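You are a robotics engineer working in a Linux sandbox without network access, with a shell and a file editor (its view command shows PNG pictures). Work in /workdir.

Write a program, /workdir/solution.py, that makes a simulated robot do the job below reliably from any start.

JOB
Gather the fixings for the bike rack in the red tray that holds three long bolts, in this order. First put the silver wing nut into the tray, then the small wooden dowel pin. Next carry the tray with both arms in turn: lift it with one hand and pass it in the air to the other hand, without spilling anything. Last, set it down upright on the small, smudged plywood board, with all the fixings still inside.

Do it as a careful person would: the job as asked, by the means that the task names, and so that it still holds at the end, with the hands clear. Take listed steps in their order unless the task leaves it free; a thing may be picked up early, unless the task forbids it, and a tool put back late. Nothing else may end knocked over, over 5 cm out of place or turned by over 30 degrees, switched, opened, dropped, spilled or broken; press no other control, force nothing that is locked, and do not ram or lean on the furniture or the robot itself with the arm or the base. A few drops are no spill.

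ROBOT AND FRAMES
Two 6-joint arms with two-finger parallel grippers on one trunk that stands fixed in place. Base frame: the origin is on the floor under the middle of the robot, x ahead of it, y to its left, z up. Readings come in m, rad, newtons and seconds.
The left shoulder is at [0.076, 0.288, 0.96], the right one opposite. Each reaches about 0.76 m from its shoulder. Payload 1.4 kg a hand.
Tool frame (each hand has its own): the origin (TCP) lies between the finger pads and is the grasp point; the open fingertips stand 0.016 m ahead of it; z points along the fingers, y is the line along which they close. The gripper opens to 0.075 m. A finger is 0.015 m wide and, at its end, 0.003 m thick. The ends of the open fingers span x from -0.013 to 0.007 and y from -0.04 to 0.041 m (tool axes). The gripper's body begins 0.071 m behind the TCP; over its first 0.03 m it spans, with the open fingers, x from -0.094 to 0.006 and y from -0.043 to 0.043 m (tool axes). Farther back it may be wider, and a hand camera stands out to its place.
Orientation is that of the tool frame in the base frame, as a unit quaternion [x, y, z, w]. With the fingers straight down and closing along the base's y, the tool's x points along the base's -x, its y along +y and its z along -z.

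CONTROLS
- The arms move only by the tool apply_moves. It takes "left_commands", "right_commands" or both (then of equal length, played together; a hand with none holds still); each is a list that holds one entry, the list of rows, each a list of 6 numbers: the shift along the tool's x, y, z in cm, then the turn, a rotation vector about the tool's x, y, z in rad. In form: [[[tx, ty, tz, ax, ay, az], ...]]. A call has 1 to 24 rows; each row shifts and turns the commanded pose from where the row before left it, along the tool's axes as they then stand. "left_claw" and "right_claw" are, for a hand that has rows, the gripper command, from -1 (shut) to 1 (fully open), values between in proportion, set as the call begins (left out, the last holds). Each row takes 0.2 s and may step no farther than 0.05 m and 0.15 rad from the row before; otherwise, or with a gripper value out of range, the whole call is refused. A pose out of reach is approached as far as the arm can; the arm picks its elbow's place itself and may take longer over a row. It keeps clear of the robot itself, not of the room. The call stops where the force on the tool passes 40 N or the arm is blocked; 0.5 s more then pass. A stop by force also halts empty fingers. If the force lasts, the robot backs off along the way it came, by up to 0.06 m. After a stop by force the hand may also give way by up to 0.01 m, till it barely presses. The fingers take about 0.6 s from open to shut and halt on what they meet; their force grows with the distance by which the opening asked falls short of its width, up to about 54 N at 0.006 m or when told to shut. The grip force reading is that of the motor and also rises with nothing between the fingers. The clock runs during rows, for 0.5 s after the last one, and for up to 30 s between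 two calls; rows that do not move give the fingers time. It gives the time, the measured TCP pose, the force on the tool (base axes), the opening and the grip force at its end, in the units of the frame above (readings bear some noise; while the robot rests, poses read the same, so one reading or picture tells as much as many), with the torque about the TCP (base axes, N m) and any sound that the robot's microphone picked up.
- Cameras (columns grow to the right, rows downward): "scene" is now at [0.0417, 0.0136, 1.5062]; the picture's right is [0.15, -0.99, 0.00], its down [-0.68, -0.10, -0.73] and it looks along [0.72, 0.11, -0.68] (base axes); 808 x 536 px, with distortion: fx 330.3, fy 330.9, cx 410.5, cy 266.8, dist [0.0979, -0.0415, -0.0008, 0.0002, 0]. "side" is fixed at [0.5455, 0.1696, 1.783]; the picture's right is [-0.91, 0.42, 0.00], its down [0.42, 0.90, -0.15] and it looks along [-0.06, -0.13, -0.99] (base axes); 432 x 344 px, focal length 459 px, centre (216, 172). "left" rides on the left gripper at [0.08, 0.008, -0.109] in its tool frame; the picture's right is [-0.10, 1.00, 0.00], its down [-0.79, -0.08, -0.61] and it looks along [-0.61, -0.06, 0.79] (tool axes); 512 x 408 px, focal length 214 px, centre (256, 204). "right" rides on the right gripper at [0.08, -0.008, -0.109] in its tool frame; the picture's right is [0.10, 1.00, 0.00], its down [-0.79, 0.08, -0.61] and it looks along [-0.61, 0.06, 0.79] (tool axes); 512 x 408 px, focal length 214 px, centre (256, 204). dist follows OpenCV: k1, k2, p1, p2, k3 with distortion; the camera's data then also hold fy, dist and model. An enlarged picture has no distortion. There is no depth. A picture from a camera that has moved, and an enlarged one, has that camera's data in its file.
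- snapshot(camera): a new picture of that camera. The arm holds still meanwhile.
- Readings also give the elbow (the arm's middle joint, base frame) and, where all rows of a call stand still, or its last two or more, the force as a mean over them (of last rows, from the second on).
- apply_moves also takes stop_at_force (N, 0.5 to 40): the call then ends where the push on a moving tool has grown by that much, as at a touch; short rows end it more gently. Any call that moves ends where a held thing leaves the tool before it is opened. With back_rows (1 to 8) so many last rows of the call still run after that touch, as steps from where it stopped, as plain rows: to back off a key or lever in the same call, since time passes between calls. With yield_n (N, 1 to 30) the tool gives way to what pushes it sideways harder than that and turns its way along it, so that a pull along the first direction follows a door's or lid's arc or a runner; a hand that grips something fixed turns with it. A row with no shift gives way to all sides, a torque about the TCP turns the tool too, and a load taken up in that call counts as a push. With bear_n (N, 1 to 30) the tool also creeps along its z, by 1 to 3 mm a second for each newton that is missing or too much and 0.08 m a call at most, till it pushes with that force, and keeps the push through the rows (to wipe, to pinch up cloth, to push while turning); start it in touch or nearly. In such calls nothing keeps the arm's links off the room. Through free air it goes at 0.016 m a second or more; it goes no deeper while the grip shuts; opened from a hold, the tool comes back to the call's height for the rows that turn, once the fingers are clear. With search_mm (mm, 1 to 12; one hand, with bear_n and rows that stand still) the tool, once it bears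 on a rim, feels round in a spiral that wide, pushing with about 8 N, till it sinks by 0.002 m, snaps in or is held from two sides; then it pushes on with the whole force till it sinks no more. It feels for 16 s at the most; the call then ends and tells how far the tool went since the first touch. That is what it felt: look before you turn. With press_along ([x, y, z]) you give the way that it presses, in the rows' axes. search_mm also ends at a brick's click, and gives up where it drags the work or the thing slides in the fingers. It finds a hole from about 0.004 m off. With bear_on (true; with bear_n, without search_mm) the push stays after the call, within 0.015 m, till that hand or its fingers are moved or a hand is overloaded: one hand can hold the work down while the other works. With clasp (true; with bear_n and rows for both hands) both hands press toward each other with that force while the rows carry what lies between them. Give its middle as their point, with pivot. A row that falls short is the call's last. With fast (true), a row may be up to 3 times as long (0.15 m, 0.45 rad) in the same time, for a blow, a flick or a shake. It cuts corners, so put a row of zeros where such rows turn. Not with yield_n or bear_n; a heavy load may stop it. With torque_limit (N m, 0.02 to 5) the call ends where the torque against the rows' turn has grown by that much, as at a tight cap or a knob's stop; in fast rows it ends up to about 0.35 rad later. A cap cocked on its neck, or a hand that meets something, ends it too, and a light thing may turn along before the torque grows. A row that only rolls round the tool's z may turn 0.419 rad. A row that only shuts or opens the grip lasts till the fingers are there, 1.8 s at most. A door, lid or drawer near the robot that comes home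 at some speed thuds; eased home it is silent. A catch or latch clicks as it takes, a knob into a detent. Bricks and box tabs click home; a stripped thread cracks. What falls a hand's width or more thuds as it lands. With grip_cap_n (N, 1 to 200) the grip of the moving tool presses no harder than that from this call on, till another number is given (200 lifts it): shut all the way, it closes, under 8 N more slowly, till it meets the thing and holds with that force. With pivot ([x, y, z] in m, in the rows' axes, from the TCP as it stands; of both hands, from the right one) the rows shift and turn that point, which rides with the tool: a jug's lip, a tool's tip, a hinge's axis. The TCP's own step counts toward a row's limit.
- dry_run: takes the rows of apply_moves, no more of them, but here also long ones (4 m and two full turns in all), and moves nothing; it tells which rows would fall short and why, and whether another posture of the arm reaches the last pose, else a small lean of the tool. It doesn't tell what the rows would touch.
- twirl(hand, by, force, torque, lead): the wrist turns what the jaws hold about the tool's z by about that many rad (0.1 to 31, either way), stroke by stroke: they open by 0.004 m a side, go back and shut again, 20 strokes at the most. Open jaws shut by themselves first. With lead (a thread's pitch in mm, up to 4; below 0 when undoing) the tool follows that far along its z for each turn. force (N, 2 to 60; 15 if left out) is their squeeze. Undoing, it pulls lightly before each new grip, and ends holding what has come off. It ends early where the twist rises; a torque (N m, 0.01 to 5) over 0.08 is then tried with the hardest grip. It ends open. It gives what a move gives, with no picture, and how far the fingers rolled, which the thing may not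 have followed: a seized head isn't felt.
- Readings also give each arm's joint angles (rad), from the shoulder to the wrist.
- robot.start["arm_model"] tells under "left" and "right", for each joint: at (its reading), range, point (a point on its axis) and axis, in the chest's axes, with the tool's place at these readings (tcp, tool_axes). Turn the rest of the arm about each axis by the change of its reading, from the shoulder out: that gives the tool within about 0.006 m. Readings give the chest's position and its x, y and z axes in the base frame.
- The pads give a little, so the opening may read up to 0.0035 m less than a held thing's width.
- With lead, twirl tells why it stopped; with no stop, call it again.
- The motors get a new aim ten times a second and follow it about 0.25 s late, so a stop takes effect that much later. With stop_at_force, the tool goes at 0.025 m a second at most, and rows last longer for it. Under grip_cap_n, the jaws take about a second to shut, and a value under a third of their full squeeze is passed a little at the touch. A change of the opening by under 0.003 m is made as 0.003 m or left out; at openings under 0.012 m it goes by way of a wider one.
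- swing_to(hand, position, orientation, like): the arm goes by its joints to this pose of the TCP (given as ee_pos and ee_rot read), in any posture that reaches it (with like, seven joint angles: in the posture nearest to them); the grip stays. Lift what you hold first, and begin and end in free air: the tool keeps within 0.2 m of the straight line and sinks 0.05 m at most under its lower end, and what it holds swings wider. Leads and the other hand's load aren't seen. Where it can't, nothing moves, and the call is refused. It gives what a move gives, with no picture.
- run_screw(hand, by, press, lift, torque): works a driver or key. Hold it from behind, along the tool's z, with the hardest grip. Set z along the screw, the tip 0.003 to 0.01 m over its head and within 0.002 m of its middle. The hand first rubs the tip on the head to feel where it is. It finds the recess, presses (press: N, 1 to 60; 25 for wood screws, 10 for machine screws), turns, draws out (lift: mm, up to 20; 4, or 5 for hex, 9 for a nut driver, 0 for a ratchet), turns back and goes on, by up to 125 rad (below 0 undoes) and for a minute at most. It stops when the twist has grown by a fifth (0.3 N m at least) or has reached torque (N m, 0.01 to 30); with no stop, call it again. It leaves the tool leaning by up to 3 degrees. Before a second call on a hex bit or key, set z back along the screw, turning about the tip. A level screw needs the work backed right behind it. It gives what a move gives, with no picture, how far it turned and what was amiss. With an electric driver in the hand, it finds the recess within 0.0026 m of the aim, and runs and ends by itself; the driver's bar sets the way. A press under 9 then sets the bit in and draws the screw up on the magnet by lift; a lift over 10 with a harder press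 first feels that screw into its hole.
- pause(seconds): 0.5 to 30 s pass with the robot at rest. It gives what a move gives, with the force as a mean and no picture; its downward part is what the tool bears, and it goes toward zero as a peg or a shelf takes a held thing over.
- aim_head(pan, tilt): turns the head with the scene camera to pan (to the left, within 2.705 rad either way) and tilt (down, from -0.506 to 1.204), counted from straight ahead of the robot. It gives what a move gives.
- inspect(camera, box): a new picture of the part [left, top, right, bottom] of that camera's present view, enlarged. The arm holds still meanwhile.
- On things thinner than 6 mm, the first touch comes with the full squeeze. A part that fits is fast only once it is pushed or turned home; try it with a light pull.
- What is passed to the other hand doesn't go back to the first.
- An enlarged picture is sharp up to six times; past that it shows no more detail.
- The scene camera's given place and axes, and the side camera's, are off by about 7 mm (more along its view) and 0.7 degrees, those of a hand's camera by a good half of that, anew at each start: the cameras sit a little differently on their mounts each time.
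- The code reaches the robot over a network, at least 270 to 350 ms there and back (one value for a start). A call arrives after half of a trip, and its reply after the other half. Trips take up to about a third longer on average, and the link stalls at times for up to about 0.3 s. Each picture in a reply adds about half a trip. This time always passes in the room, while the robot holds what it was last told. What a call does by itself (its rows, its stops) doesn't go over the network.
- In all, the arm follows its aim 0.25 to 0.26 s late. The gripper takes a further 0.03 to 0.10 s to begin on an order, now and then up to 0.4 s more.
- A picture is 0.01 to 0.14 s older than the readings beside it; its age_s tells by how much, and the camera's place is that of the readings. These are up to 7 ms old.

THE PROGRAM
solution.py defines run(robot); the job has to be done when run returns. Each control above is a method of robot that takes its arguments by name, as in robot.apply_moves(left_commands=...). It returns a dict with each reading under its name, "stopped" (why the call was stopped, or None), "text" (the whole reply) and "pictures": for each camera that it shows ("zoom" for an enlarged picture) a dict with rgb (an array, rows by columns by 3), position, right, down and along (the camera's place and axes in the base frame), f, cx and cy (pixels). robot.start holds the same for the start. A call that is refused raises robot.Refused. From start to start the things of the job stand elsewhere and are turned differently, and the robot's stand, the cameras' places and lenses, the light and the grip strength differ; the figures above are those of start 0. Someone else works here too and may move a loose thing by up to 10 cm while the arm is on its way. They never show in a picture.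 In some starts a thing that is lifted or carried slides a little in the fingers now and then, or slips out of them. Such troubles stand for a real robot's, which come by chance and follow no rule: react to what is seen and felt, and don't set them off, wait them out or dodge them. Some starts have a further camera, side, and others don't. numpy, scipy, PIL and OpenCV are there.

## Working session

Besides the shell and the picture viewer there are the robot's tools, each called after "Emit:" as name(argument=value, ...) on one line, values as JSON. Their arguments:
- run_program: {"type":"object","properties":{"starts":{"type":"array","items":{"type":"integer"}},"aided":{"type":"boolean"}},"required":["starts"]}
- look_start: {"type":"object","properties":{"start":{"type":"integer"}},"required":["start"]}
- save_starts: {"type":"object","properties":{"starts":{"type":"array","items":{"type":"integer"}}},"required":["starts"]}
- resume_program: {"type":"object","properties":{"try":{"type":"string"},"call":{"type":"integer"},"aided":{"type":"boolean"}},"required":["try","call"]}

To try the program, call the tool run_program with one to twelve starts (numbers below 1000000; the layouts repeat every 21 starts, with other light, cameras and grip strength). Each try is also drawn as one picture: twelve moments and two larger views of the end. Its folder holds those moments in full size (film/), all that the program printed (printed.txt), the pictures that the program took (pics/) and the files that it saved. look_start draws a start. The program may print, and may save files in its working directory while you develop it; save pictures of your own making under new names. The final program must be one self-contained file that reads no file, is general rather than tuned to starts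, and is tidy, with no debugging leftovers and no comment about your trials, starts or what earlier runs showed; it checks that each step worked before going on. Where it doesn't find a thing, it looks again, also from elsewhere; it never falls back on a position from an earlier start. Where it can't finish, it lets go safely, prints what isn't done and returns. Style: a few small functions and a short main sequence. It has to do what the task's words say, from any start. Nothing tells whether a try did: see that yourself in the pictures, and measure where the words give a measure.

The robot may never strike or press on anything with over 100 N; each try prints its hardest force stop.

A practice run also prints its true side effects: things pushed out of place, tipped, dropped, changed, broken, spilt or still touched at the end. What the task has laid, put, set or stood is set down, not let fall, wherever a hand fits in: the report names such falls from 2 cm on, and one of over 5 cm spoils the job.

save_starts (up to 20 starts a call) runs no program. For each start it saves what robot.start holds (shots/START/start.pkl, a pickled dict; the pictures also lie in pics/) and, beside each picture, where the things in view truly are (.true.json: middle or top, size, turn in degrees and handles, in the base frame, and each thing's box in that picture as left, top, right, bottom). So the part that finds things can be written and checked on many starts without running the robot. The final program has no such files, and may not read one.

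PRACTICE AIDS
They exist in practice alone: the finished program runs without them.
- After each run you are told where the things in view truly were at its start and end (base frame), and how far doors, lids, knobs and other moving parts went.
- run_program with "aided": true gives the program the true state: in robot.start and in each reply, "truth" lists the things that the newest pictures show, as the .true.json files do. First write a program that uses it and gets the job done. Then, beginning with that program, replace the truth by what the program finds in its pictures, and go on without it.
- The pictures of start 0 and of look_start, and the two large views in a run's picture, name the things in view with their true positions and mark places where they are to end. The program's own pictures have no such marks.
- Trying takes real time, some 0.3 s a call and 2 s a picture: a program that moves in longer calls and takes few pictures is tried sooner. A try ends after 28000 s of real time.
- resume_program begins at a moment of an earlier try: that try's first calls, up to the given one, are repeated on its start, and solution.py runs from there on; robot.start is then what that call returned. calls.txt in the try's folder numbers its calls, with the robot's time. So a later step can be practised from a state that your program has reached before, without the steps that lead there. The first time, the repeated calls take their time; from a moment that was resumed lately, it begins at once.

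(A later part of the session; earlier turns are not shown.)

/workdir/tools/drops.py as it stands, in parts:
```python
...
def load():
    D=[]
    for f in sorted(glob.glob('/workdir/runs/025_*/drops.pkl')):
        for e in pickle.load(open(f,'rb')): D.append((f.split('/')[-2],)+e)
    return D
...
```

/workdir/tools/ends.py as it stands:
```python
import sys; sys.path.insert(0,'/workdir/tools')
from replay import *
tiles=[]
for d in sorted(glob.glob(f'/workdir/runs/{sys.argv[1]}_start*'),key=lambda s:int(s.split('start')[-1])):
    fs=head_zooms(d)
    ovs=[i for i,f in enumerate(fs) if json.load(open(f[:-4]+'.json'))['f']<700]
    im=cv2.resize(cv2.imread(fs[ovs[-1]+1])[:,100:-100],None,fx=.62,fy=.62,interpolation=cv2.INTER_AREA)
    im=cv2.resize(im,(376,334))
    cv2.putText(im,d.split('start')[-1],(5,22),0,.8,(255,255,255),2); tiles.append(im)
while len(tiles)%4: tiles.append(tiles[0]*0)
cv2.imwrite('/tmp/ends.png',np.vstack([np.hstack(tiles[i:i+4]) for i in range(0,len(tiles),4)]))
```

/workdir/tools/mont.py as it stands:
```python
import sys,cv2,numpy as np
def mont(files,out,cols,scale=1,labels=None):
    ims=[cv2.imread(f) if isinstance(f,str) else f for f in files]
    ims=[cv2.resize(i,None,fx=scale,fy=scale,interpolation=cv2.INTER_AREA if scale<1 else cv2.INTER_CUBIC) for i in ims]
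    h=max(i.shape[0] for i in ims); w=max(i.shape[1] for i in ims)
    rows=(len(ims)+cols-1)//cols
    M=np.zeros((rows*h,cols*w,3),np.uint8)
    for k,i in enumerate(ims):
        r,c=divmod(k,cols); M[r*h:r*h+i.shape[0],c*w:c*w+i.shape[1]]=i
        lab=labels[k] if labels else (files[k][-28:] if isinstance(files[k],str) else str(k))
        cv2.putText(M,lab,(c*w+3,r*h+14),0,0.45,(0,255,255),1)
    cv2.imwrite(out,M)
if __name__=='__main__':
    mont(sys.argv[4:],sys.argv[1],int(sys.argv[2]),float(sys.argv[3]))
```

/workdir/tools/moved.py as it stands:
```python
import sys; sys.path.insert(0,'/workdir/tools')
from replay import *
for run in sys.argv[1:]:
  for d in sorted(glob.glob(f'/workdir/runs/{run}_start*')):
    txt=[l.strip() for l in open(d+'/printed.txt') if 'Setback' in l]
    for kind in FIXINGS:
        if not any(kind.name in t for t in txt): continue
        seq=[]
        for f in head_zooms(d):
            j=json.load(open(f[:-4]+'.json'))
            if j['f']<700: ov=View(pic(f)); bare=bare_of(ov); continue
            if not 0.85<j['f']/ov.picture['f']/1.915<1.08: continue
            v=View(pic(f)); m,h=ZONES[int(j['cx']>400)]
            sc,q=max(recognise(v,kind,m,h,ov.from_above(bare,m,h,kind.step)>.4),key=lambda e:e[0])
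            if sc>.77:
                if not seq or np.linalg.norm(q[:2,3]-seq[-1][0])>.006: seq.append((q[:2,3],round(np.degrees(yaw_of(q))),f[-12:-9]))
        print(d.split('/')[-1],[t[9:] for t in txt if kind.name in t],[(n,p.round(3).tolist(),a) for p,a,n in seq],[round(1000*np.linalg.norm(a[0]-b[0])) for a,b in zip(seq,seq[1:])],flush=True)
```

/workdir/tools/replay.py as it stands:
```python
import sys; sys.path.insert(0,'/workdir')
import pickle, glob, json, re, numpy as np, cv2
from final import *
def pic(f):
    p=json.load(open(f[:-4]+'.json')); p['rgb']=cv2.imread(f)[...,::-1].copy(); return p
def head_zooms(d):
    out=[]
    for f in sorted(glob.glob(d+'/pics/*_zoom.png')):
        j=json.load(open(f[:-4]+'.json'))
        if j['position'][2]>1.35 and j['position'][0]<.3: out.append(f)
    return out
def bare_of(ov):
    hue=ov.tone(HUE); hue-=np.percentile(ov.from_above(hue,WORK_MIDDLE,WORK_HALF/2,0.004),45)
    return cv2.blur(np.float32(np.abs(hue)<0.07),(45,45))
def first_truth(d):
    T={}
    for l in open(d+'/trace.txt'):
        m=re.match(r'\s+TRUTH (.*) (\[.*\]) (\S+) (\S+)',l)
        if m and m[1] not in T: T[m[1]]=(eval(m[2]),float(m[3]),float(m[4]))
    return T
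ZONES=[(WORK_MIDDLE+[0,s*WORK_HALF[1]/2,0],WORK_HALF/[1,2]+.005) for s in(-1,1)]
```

View /tmp/ends.png

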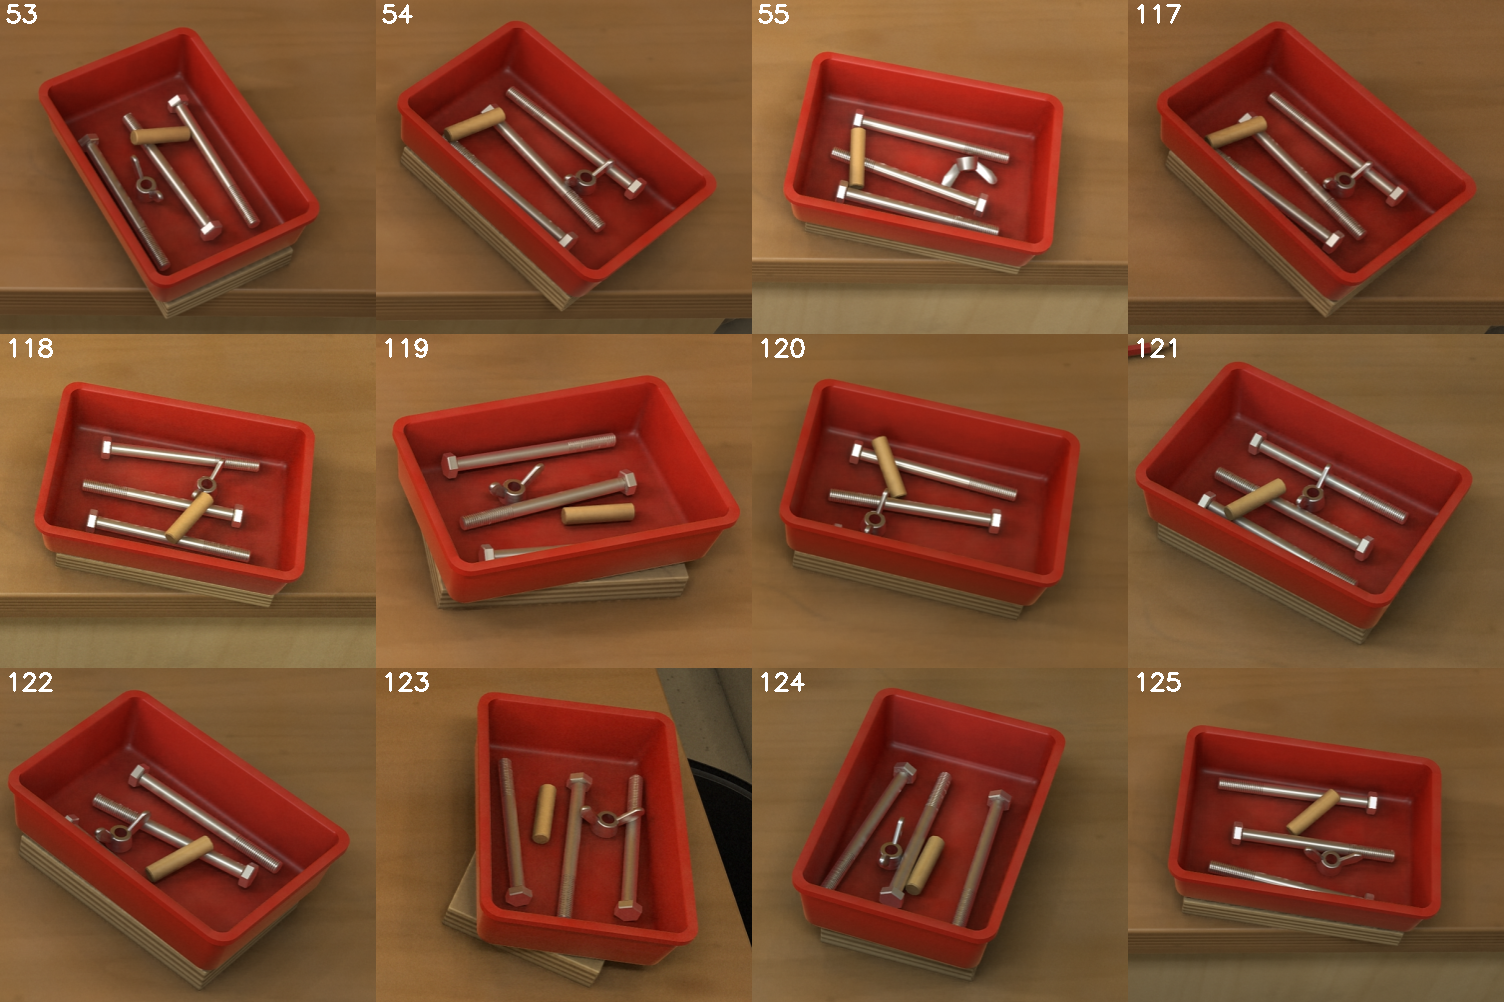

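Emit:
run_program(starts=[57,58,59,60,61,62,1008,20203,333335,451923,777781,912350], aided=false)

```text
start 57: the program ran to its end; ended at 408 s after 314 calls; force stops 0; side effects: none; picture: runs/036_start57/film.png
truly, at the start (base frame, m): wing nut middle [0.465, 0.072, 0.772], turned 63.0 degrees; bolt tray middle [0.58, 0.164, 0.782], turned -104.0 degrees; dowel pin middle [0.449, 0.222, 0.767], turned 73.0 degrees; rough plywood blank middle [0.533, -0.188, 0.771], turned -107.0 degrees; long bolt middle [0.552, 0.168, 0.773], turned -104.0 degrees; long bolt middle [0.581, 0.166, 0.773], turned 76.0 degrees; long bolt middle [0.607, 0.155, 0.773], turned -104.0 degrees
truly, at the end (base frame, m): wing nut middle [0.518, -0.203, 0.793], turned 147.0 degrees; bolt tray middle [0.541, -0.192, 0.8], turned -107.0 degrees; dowel pin middle [0.564, -0.167, 0.794], turned 0.0 degrees; rough plywood blank middle [0.533, -0.188, 0.771], turned -107.0 degrees; long bolt middle [0.508, -0.184, 0.791], turned -113.0 degrees; long bolt middle [0.539, -0.185, 0.79], turned 87.0 degrees
truly, parts that move: bench cupboard door turns from 0 (shut) to 105 (open) degrees: 0 at the start, 0 to 0 on the way, 0 at the end; top bench drawer slides from 0 (shut) to 400 (open) mm: 0 at the start, 0 to 0 on the way, 0 at the end
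Done.

start 58: the program ran to its end; ended at 349 s after 268 calls; force stops 0; side effects: none; picture: runs/036_start58/film.png
truly, at the start (base frame, m): wing nut middle [0.588, 0.138, 0.772], turned -124.0 degrees; bolt tray middle [0.579, 0.284, 0.782], turned -64.0 degrees; dowel pin middle [0.467, 0.234, 0.767], turned -83.0 degrees; rough plywood blank middle [0.586, -0.107, 0.771], turned 56.0 degrees; long bolt middle [0.555, 0.27, 0.773], turned -64.0 degrees; long bolt middle [0.578, 0.286, 0.773], turned 116.0 degrees; long bolt middle [0.605, 0.294, 0.773], turned -64.0 degrees
truly, at the end (base frame, m): wing nut middle [0.588, -0.131, 0.793], turned 127.0 degrees; bolt tray middle [0.589, -0.107, 0.8], turned -124.0 degrees; dowel pin middle [0.604, -0.072, 0.796], turned -39.0 degrees; rough plywood blank middle [0.586, -0.107, 0.771], turned 56.0 degrees
truly, parts that move: top bench drawer slides from 0 (shut) to 400 (open) mm: 0 at the start, 0 to 0 on the way, 0 at the end; bench cupboard door turns from 0 (shut) to 105 (open) degrees: 0 at the start, 0 to 0 on the way, 0 at the end
Done.

start 59: the program ran to its end; ended at 424 s after 328 calls; force stops 0; side effects: none; picture: runs/036_start59/film.png
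truly, at the start (base frame, m): wing nut middle [0.517, 0.092, 0.772], turned -70.0 degrees; bolt tray middle [0.664, 0.182, 0.782], turned -96.0 degrees; dowel pin middle [0.511, 0.21, 0.767], turned 1.0 degrees; rough plywood blank middle [0.658, -0.207, 0.771], turned 43.0 degrees; long bolt middle [0.636, 0.182, 0.773], turned -96.0 degrees; long bolt middle [0.664, 0.184, 0.773], turned 84.0 degrees; long bolt middle [0.692, 0.177, 0.773], turned -96.0 degrees
truly, at the end (base frame, m): wing nut middle [0.672, -0.185, 0.793], turned -59.0 degrees; bolt tray middle [0.666, -0.21, 0.8], turned -138.0 degrees; dowel pin middle [0.673, -0.237, 0.795], turned -54.0 degrees; rough plywood blank middle [0.658, -0.207, 0.771], turned 42.0 degrees
truly, parts that move: bench cupboard door turns from 0 (shut) to 105 (open) degrees: 0 at the start, 0 to 0 on the way, 0 at the end
Done.

start 60: the program ran to its end; ended at 466 s after 355 calls; force stops 0; side effects: none; picture: runs/036_start60/film.png
truly, at the start (base frame, m): wing nut middle [0.485, -0.04, 0.772], turned -93.0 degrees; bolt tray middle [0.591, 0.16, 0.782], turned 121.0 degrees; dowel pin middle [0.439, 0.017, 0.767], turned -110.0 degrees; rough plywood blank middle [0.54, -0.323, 0.771], turned -30.0 degrees; long bolt middle [0.566, 0.148, 0.773], turned 121.0 degrees; long bolt middle [0.592, 0.158, 0.773], turned -59.0 degrees; long bolt middle [0.614, 0.176, 0.773], turned 121.0 degrees
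truly, at the end (base frame, m): wing nut middle [0.551, -0.354, 0.793], turned -112.0 degrees; bolt tray middle [0.54, -0.324, 0.8], turned -14.0 degrees; dowel pin middle [0.563, -0.32, 0.789], turned 156.0 degrees; rough plywood blank middle [0.54, -0.323, 0.771], turned -30.0 degrees; long bolt middle [0.53, -0.363, 0.791], turned -19.0 degrees; long bolt middle [0.534, -0.328, 0.791], turned 160.0 degrees; long bolt middle [0.551, -0.294, 0.791], turned -12.0 degrees
truly, parts that move: bench cupboard door turns from 0 (shut) to 105 (open) degrees: 0 at the start, 0 to 0 on the way, 0 at the end
Setback: the wing nut is no longer where it was
Done.

start 61: the program ran to its end; ended at 377 s after 293 calls; force stops 0; side effects: none; picture: runs/036_start61/film.png
truly, at the start (base frame, m): wing nut middle [0.497, 0.273, 0.772], turned 99.0 degrees; bolt tray middle [0.592, 0.115, 0.782], turned -168.0 degrees; dowel pin middle [0.514, 0.364, 0.767], turned -14.0 degrees; rough plywood blank middle [0.648, -0.106, 0.771], turned -19.0 degrees; long bolt middle [0.584, 0.142, 0.773], turned -168.0 degrees; long bolt middle [0.594, 0.115, 0.773], turned 12.0 degrees; long bolt middle [0.595, 0.087, 0.773], turned -168.0 degrees
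truly, at the end (base frame, m): wing nut middle [0.639, -0.083, 0.793], turned -7.0 degrees; bolt tray middle [0.648, -0.104, 0.8], turned 160.0 degrees; dowel pin middle [0.622, -0.118, 0.789], turned -20.0 degrees; rough plywood blank middle [0.648, -0.106, 0.771], turned -19.0 degrees
truly, parts that move: top bench drawer slides from 0 (shut) to 400 (open) mm: 0 at the start, 0 to 0 on the way, 0 at the end; bench cupboard door turns from 0 (shut) to 105 (open) degrees: 0 at the start, 0 to 0 on the way, 0 at the end
Done.

start 62: the program ran to its end; ended at 334 s after 253 calls; force stops 0; side effects: none; picture: runs/036_start62/film.png
truly, at the start (base frame, m): wing nut middle [0.536, 0.082, 0.772], turned -27.0 degrees; bolt tray middle [0.448, 0.343, 0.782], turned 67.0 degrees; dowel pin middle [0.503, 0.177, 0.767], turned -147.0 degrees; rough plywood blank middle [0.425, -0.151, 0.771], turned -100.0 degrees; long bolt middle [0.423, 0.356, 0.773], turned 67.0 degrees; long bolt middle [0.447, 0.341, 0.773], turned -113.0 degrees; long bolt middle [0.475, 0.334, 0.773], turned 67.0 degrees
truly, at the end (base frame, m): wing nut middle [0.412, -0.17, 0.793], turned 78.0 degrees; bolt tray middle [0.432, -0.151, 0.8], turned 80.0 degrees; dowel pin middle [0.432, -0.124, 0.795], turned -164.0 degrees; rough plywood blank middle [0.425, -0.151, 0.771], turned -100.0 degrees; plywood strip middle [0.665, 0.612, 0.784], turned -90.0 degrees; long bolt middle [0.405, -0.143, 0.791], turned 80.0 degrees; plywood strip middle [0.665, 0.613, 0.769], turned -90.0 degrees; long bolt middle [0.46, -0.154, 0.791], turned 80.0 degrees; long bolt middle [0.444, -0.154, 0.791], turned -95.0 degrees
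truly, parts that move: top bench drawer slides from 0 (shut) to 400 (open) mm: 0 at the start, 0 to 0 on the way, 0 at the end; bench cupboard door turns from 0 (shut) to 105 (open) degrees: 0 at the start, 0 to 0 on the way, 0 at the end
Done.

start 1008: the program ran to its end; ended at 406 s after 296 calls; force stops 0; side effects: none; picture: runs/036_start1008/film.png
truly, at the start (base frame, m): wing nut middle [0.604, 0.082, 0.772], turned 129.0 degrees; bolt tray middle [0.587, 0.252, 0.782], turned -117.0 degrees; dowel pin middle [0.549, 0.029, 0.767], turned 102.0 degrees; rough plywood blank middle [0.628, -0.113, 0.771], turned -136.0 degrees; long bolt middle [0.561, 0.262, 0.773], turned -117.0 degrees; long bolt middle [0.588, 0.254, 0.773], turned 63.0 degrees; long bolt middle [0.611, 0.237, 0.773], turned -117.0 degrees
truly, at the end (base frame, m): wing nut middle [0.609, -0.112, 0.793], turned 99.0 degrees; bolt tray middle [0.636, -0.114, 0.8], turned -137.0 degrees; dowel pin middle [0.671, -0.087, 0.796], turned 118.0 degrees; rough plywood blank middle [0.628, -0.113, 0.771], turned -136.0 degrees
truly, parts that move: bench cupboard door turns from 0 (shut) to 105 (open) degrees: 0 at the start, 0 to 0 on the way, 0 at the end
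Setback: the dowel pin is no longer where it was
Done.

start 20203: the program ran to its end; ended at 451 s after 352 calls; force stops 0; side effects: none; picture: runs/036_start20203/film.png
truly, at the start (base frame, m): wing nut middle [0.535, -0.02, 0.772], turned 59.0 degrees; bolt tray middle [0.56, 0.191, 0.782], turned 67.0 degrees; dowel pin middle [0.423, 0.243, 0.767], turned 57.0 degrees; rough plywood blank middle [0.594, -0.179, 0.771], turned -136.0 degrees; long bolt middle [0.535, 0.204, 0.773], turned 67.0 degrees; long bolt middle [0.559, 0.189, 0.773], turned -113.0 degrees; long bolt middle [0.587, 0.182, 0.773], turned 67.0 degrees
truly, at the end (base frame, m): wing nut middle [0.574, -0.171, 0.793], turned 11.0 degrees; bolt tray middle [0.604, -0.182, 0.8], turned 43.0 degrees; dowel pin middle [0.618, -0.183, 0.793], turned -14.0 degrees; rough plywood blank middle [0.594, -0.179, 0.771], turned -136.0 degrees; plywood strip middle [0.665, 0.583, 0.784], turned -90.0 degrees; plywood strip middle [0.665, 0.584, 0.769], turned -90.0 degrees
truly, parts that move: bench cupboard door turns from 0 (shut) to 105 (open) degrees: 0 at the start, 0 to 0 on the way, 0 at the end; top bench drawer slides from 0 (shut) to 400 (open) mm: 0 at the start, 0 to 0 on the way, 0 at the end
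Done.

start 333335: the program ran to its end; ended at 381 s after 286 calls; force stops 0; side effects: none; picture: runs/036_start333335/film.png
truly, at the start (base frame, m): wing nut middle [0.567, 0.032, 0.772], turned 12.0 degrees; bolt tray middle [0.674, 0.163, 0.782], turned -97.0 degrees; dowel pin middle [0.55, 0.241, 0.767], turned 32.0 degrees; rough plywood blank middle [0.543, -0.076, 0.771], turned -3.0 degrees; long bolt middle [0.646, 0.164, 0.773], turned -97.0 degrees; long bolt middle [0.674, 0.165, 0.773], turned 83.0 degrees; long bolt middle [0.702, 0.157, 0.773], turned -97.0 degrees
truly, at the end (base frame, m): wing nut middle [0.557, -0.061, 0.795], turned -98.0 degrees; bolt tray middle [0.543, -0.076, 0.8], turned -168.0 degrees; dowel pin middle [0.56, -0.079, 0.797], turned -71.0 degrees; rough plywood blank middle [0.543, -0.076, 0.771], turned -3.0 degrees
truly, parts that move: top bench drawer slides from 0 (shut) to 400 (open) mm: 0 at the start, 0 to 0 on the way, 0 at the end; bench cupboard door turns from 0 (shut) to 105 (open) degrees: 0 at the start, 0 to 0 on the way, 0 at the end
Done.

start 451923: the program ran to its end; ended at 408 s after 317 calls; force stops 0; side effects: none; picture: runs/036_start451923/film.png
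truly, at the start (base frame, m): wing nut middle [0.545, -0.044, 0.772], turned -48.0 degrees; bolt tray middle [0.629, 0.117, 0.782], turned -95.0 degrees; dowel pin middle [0.459, -0.017, 0.767], turned -15.0 degrees; rough plywood blank middle [0.509, -0.27, 0.771], turned -71.0 degrees; long bolt middle [0.601, 0.117, 0.773], turned -95.0 degrees
truly, at the end (base frame, m): wing nut middle [0.49, -0.252, 0.793], turned 14.0 degrees; bolt tray middle [0.509, -0.268, 0.8], turned -71.0 degrees; dowel pin middle [0.536, -0.256, 0.798], turned -12.0 degrees; rough plywood blank middle [0.509, -0.27, 0.771], turned -71.0 degrees; long bolt middle [0.481, -0.28, 0.791], turned -71.0 degrees; long bolt middle [0.518, -0.265, 0.791], turned 121.0 degrees; long bolt middle [0.54, -0.261, 0.791], turned -67.0 degrees
truly, parts that move: bench cupboard door turns from 0 (shut) to 105 (open) degrees: 0 at the start, 0 to 0 on the way, 0 at the end; top bench drawer slides from 0 (shut) to 400 (open) mm: 0 at the start, 0 to 0 on the way, 0 at the end
Setback: the wing nut is no longer where it was
Done.

start 777781: the program ran to its end; ended at 377 s after 288 calls; force stops 0; side effects: none; picture: runs/036_start777781/film.png
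truly, at the start (base frame, m): wing nut middle [0.537, -0.03, 0.772], turned 125.0 degrees; bolt tray middle [0.583, 0.14, 0.782], turned 101.0 degrees; dowel pin middle [0.486, 0.16, 0.767], turned 62.0 degrees; rough plywood blank middle [0.496, -0.163, 0.771], turned -8.0 degrees; long bolt middle [0.555, 0.137, 0.773], turned 101.0 degrees; long bolt middle [0.584, 0.137, 0.773], turned -79.0 degrees; long bolt middle [0.61, 0.148, 0.773], turned 101.0 degrees
truly, at the end (base frame, m): wing nut middle [0.514, -0.153, 0.793], turned -125.0 degrees; bolt tray middle [0.491, -0.163, 0.8], turned 172.0 degrees; dowel pin middle [0.467, -0.17, 0.795], turned -102.0 degrees; rough plywood blank middle [0.496, -0.163, 0.771], turned -8.0 degrees; long bolt middle [0.482, -0.196, 0.791], turned 174.0 degrees; long bolt middle [0.491, -0.164, 0.791], turned -11.0 degrees
truly, parts that move: bench cupboard door turns from 0 (shut) to 105 (open) degrees: 0 at the start, 0 to 0 on the way, 0 at the end
Done.

start 912350: the program ran to its end; ended at 406 s after 302 calls; force stops 0; side effects: none; picture: runs/036_start912350/film.png
truly, at the start (base frame, m): wing nut middle [0.456, 0.103, 0.772], turned 95.0 degrees; bolt tray middle [0.597, 0.149, 0.782], turned -172.0 degrees; dowel pin middle [0.461, 0.305, 0.767], turned 133.0 degrees; rough plywood blank middle [0.583, -0.113, 0.771], turned -50.0 degrees; long bolt middle [0.591, 0.176, 0.773], turned -172.0 degrees; long bolt middle [0.599, 0.149, 0.773], turned 8.0 degrees; long bolt middle [0.599, 0.121, 0.773], turned -172.0 degrees
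truly, at the end (base frame, m): wing nut middle [0.594, -0.084, 0.793], turned 141.0 degrees; bolt tray middle [0.588, -0.108, 0.8], turned 129.0 degrees; dowel pin middle [0.577, -0.105, 0.789], turned 122.0 degrees; rough plywood blank middle [0.583, -0.113, 0.771], turned -50.0 degrees
truly, parts that move: bench cupboard door turns from 0 (shut) to 105 (open) degrees: 0 at the start, 0 to 0 on the way, 0 at the end; top bench drawer slides from 0 (shut) to 400 (open) mm: 0 at the start, 0 to 0 on the way, 0 at the end
Setback: the left hand missed the wing nut
Done.
```

```bash
cd /workdir; python3 tools/moved.py 036; python3 tools/ends.py 036; cmp solution.py runs/036_start57/solution.py && cmp solution.py runs/033_start95/solution.py && echo same; grep -n "open(\|imwrite\|truth\|pickle\|FAKE\|DEV\|sleep" solution.py; grep -n "^import\|^from\|print(" solution.py; wc -l solution.py; grep -l Setback runs/03[3-6]_start*/printed.txt | wc -l; cat runs/03[3-6]_start*/printed.txt | sort | uniq -c
```

```text
036_start1008 ['the dowel pin is no longer where it was'] [('014', [0.558, 0.034], 102), ('134', [0.476, 0.03], 85)] [83]
036_start451923 ['the wing nut is no longer where it was'] [('013', [0.545, -0.035], 134), ('051', [0.527, -0.085], 138)] [53]
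036_start60 ['the wing nut is no longer where it was'] [('013', [0.495, -0.037], 86), ('053', [0.48, -0.109], 94)] [73]
036_start912350 ['the left hand missed the wing nut'] [('014', [0.456, 0.101], 92), ('066', [0.468, 0.023], 88)] [79]
same
6:from dataclasses import dataclass
8:import cv2
9:import numpy as np
10:from scipy.optimize import least_squares
11:from scipy.spatial.transform import Rotation
1062:        print("Setback:", setback)
1091:            print("Not done:", "; ".join(name for name, *_ in steps[index:]))
1093:    print("Done.")
1093 solution.py
18
     46 Done.
      7 Setback: the dowel pin is no longer where it was
      3 Setback: the left hand missed the dowel pin
      2 Setback: the left hand missed the wing nut
      1 Setback: the red tray slipped out of the left hand
      6 Setback: the wing nut is no longer where it was
```

View /tmp/ends.png

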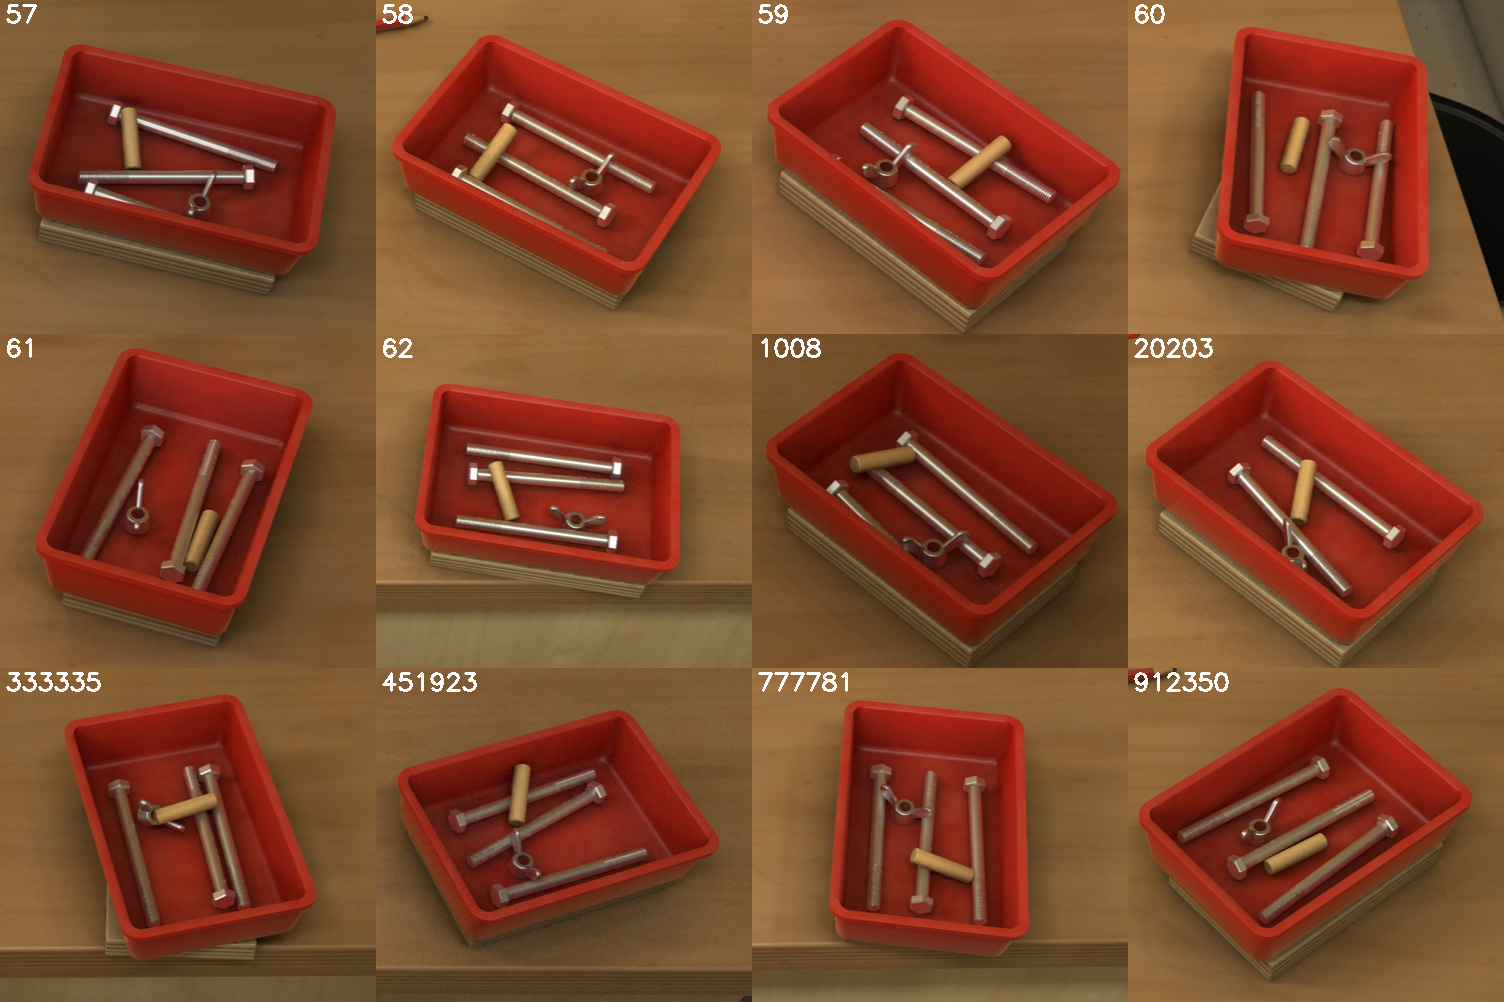

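```bash
cd /workdir; D=runs/036_start20203/pics; F=$(ls $D/*_right.png | tail -2); Z=$(ls $D/*_zoom.png | tail -12 | head -4); echo $F $Z; python3 tools/mont.py /tmp/m.png 3 0.65 $F $Z
```

```text
runs/036_start20203/pics/350_right.png runs/036_start20203/pics/355_right.png runs/036_start20203/pics/354_zoom.png runs/036_start20203/pics/356_zoom.png runs/036_start20203/pics/358_zoom.png runs/036_start20203/pics/373_zoom.png
```

View /tmp/m.png

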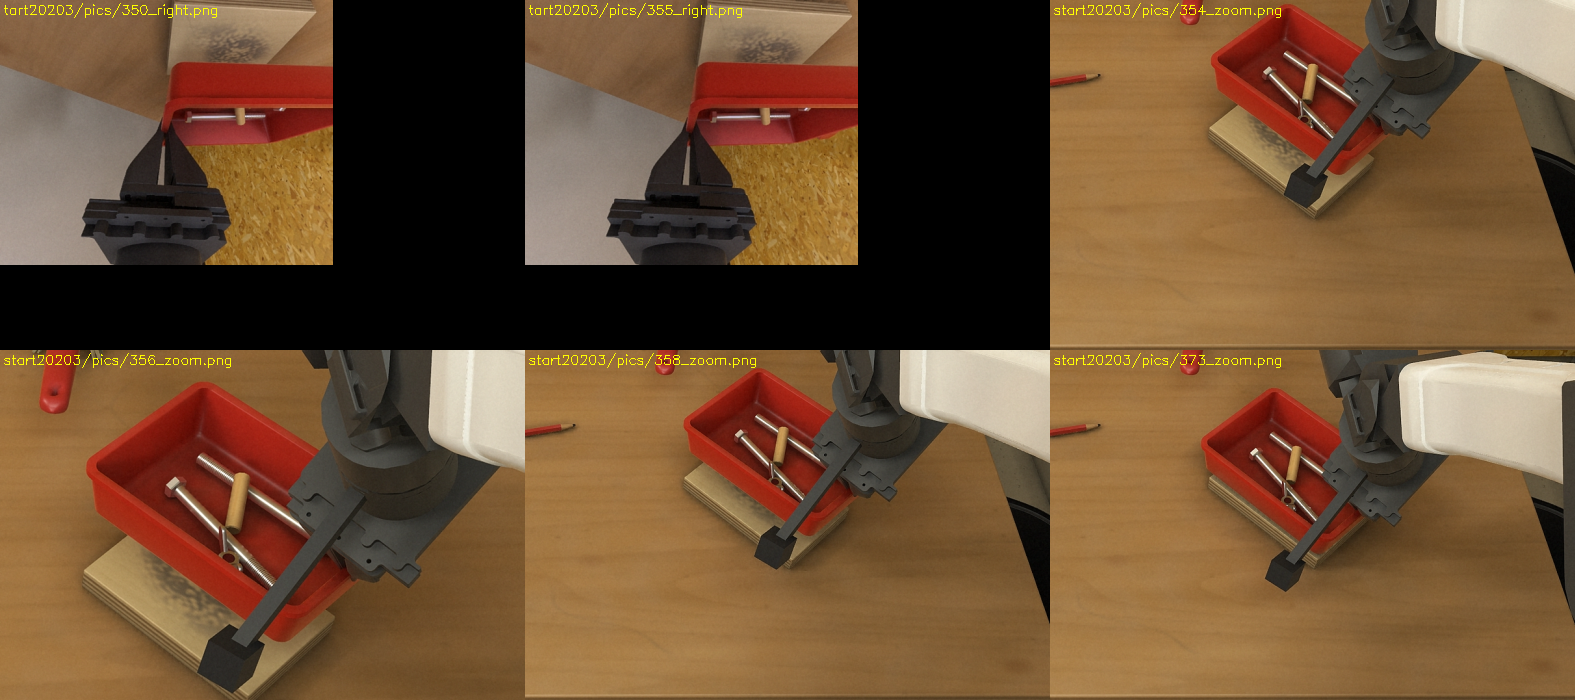

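```bash
cd /workdir; python3 - <<'EOF'
import sys; sys.path.insert(0,'/workdir/tools')
from replay import *
from mont import mont
d='runs/036_start20203'
fs=[f for f in head_zooms(d) if json.load(open(f[:-4]+'.json'))['f']>1600]
print([f[-12:-9] for f in fs]); print(sorted(f.split('/')[-1] for f in glob.glob(d+'/pics/*.png') if 'zoom' not in f))
hands=sorted(glob.glob(d+'/pics/*_right.png'))[-5:-3]
mont(fs[-8:-3]+fs[-1:]+hands,'/tmp/m.png',4,.5)
EOF
```

```text
['014', '115', '120', '192', '197', '235', '239', '245', '279', '288', '305', '315', '321', '338', '351', '356', '374', '390']
['000_left.png', '000_right.png', '000_scene.png', '000_side.png', '012_scene.png', '023_left.png', '030_left.png', '034_left.png', '079_left.png', '125_left.png', '129_left.png', '133_left.png', '158_left.png', '206_left.png', '208_left.png', '234_left.png', '238_left.png', '244_left.png', '246_right.png', '248_right.png', '278_right.png', '287_right.png', '314_right.png', '319_right.png', '350_right.png', '355_right.png']
```

View /tmp/m.png

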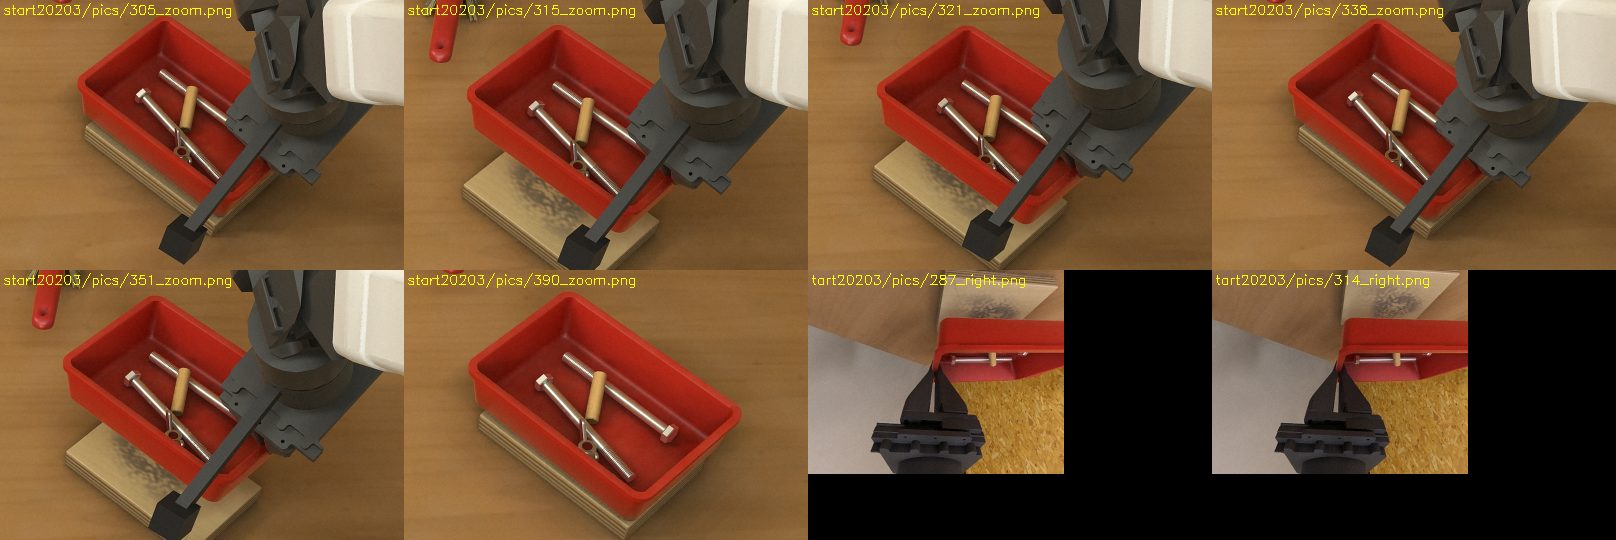

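```bash
cd /workdir; D=runs/036_start20203/pics; python3 tools/mont.py /tmp/m.png 4 0.5 $D/014_zoom.png $D/115_zoom.png $D/197_zoom.png $D/235_zoom.png $D/245_zoom.png $D/279_zoom.png $D/246_right.png $D/248_right.png
```

```text
(no output)
```

View /tmp/m.png

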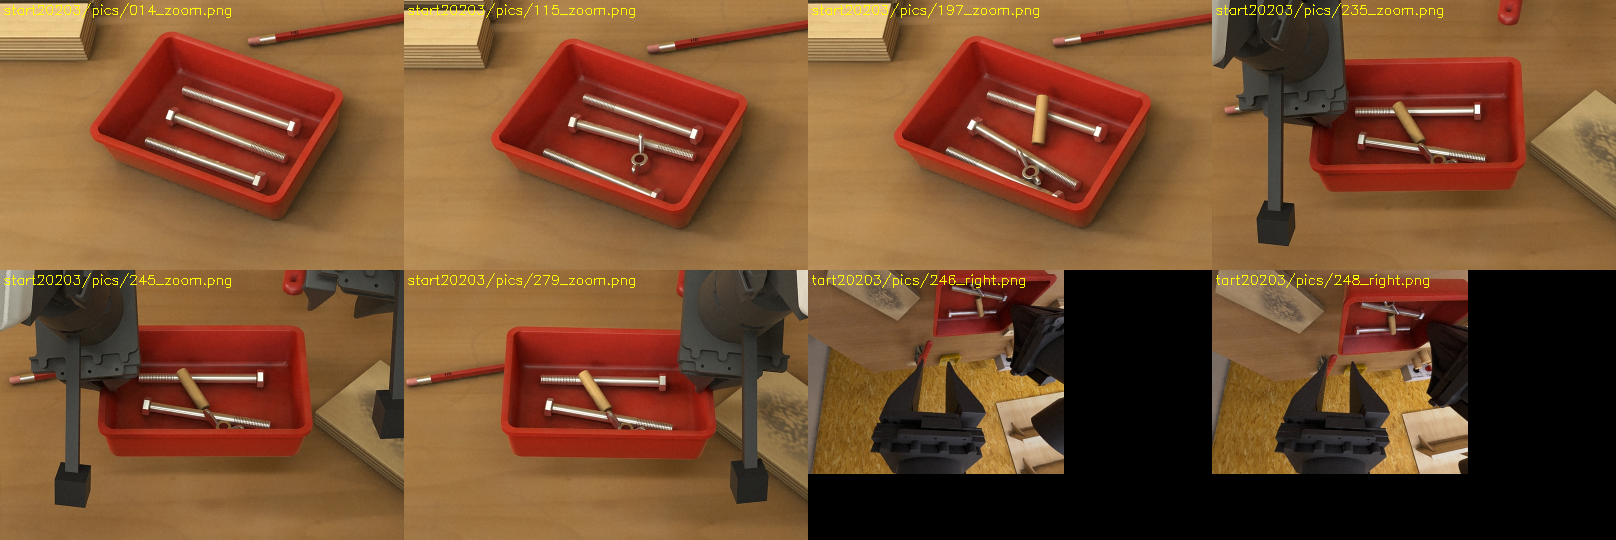

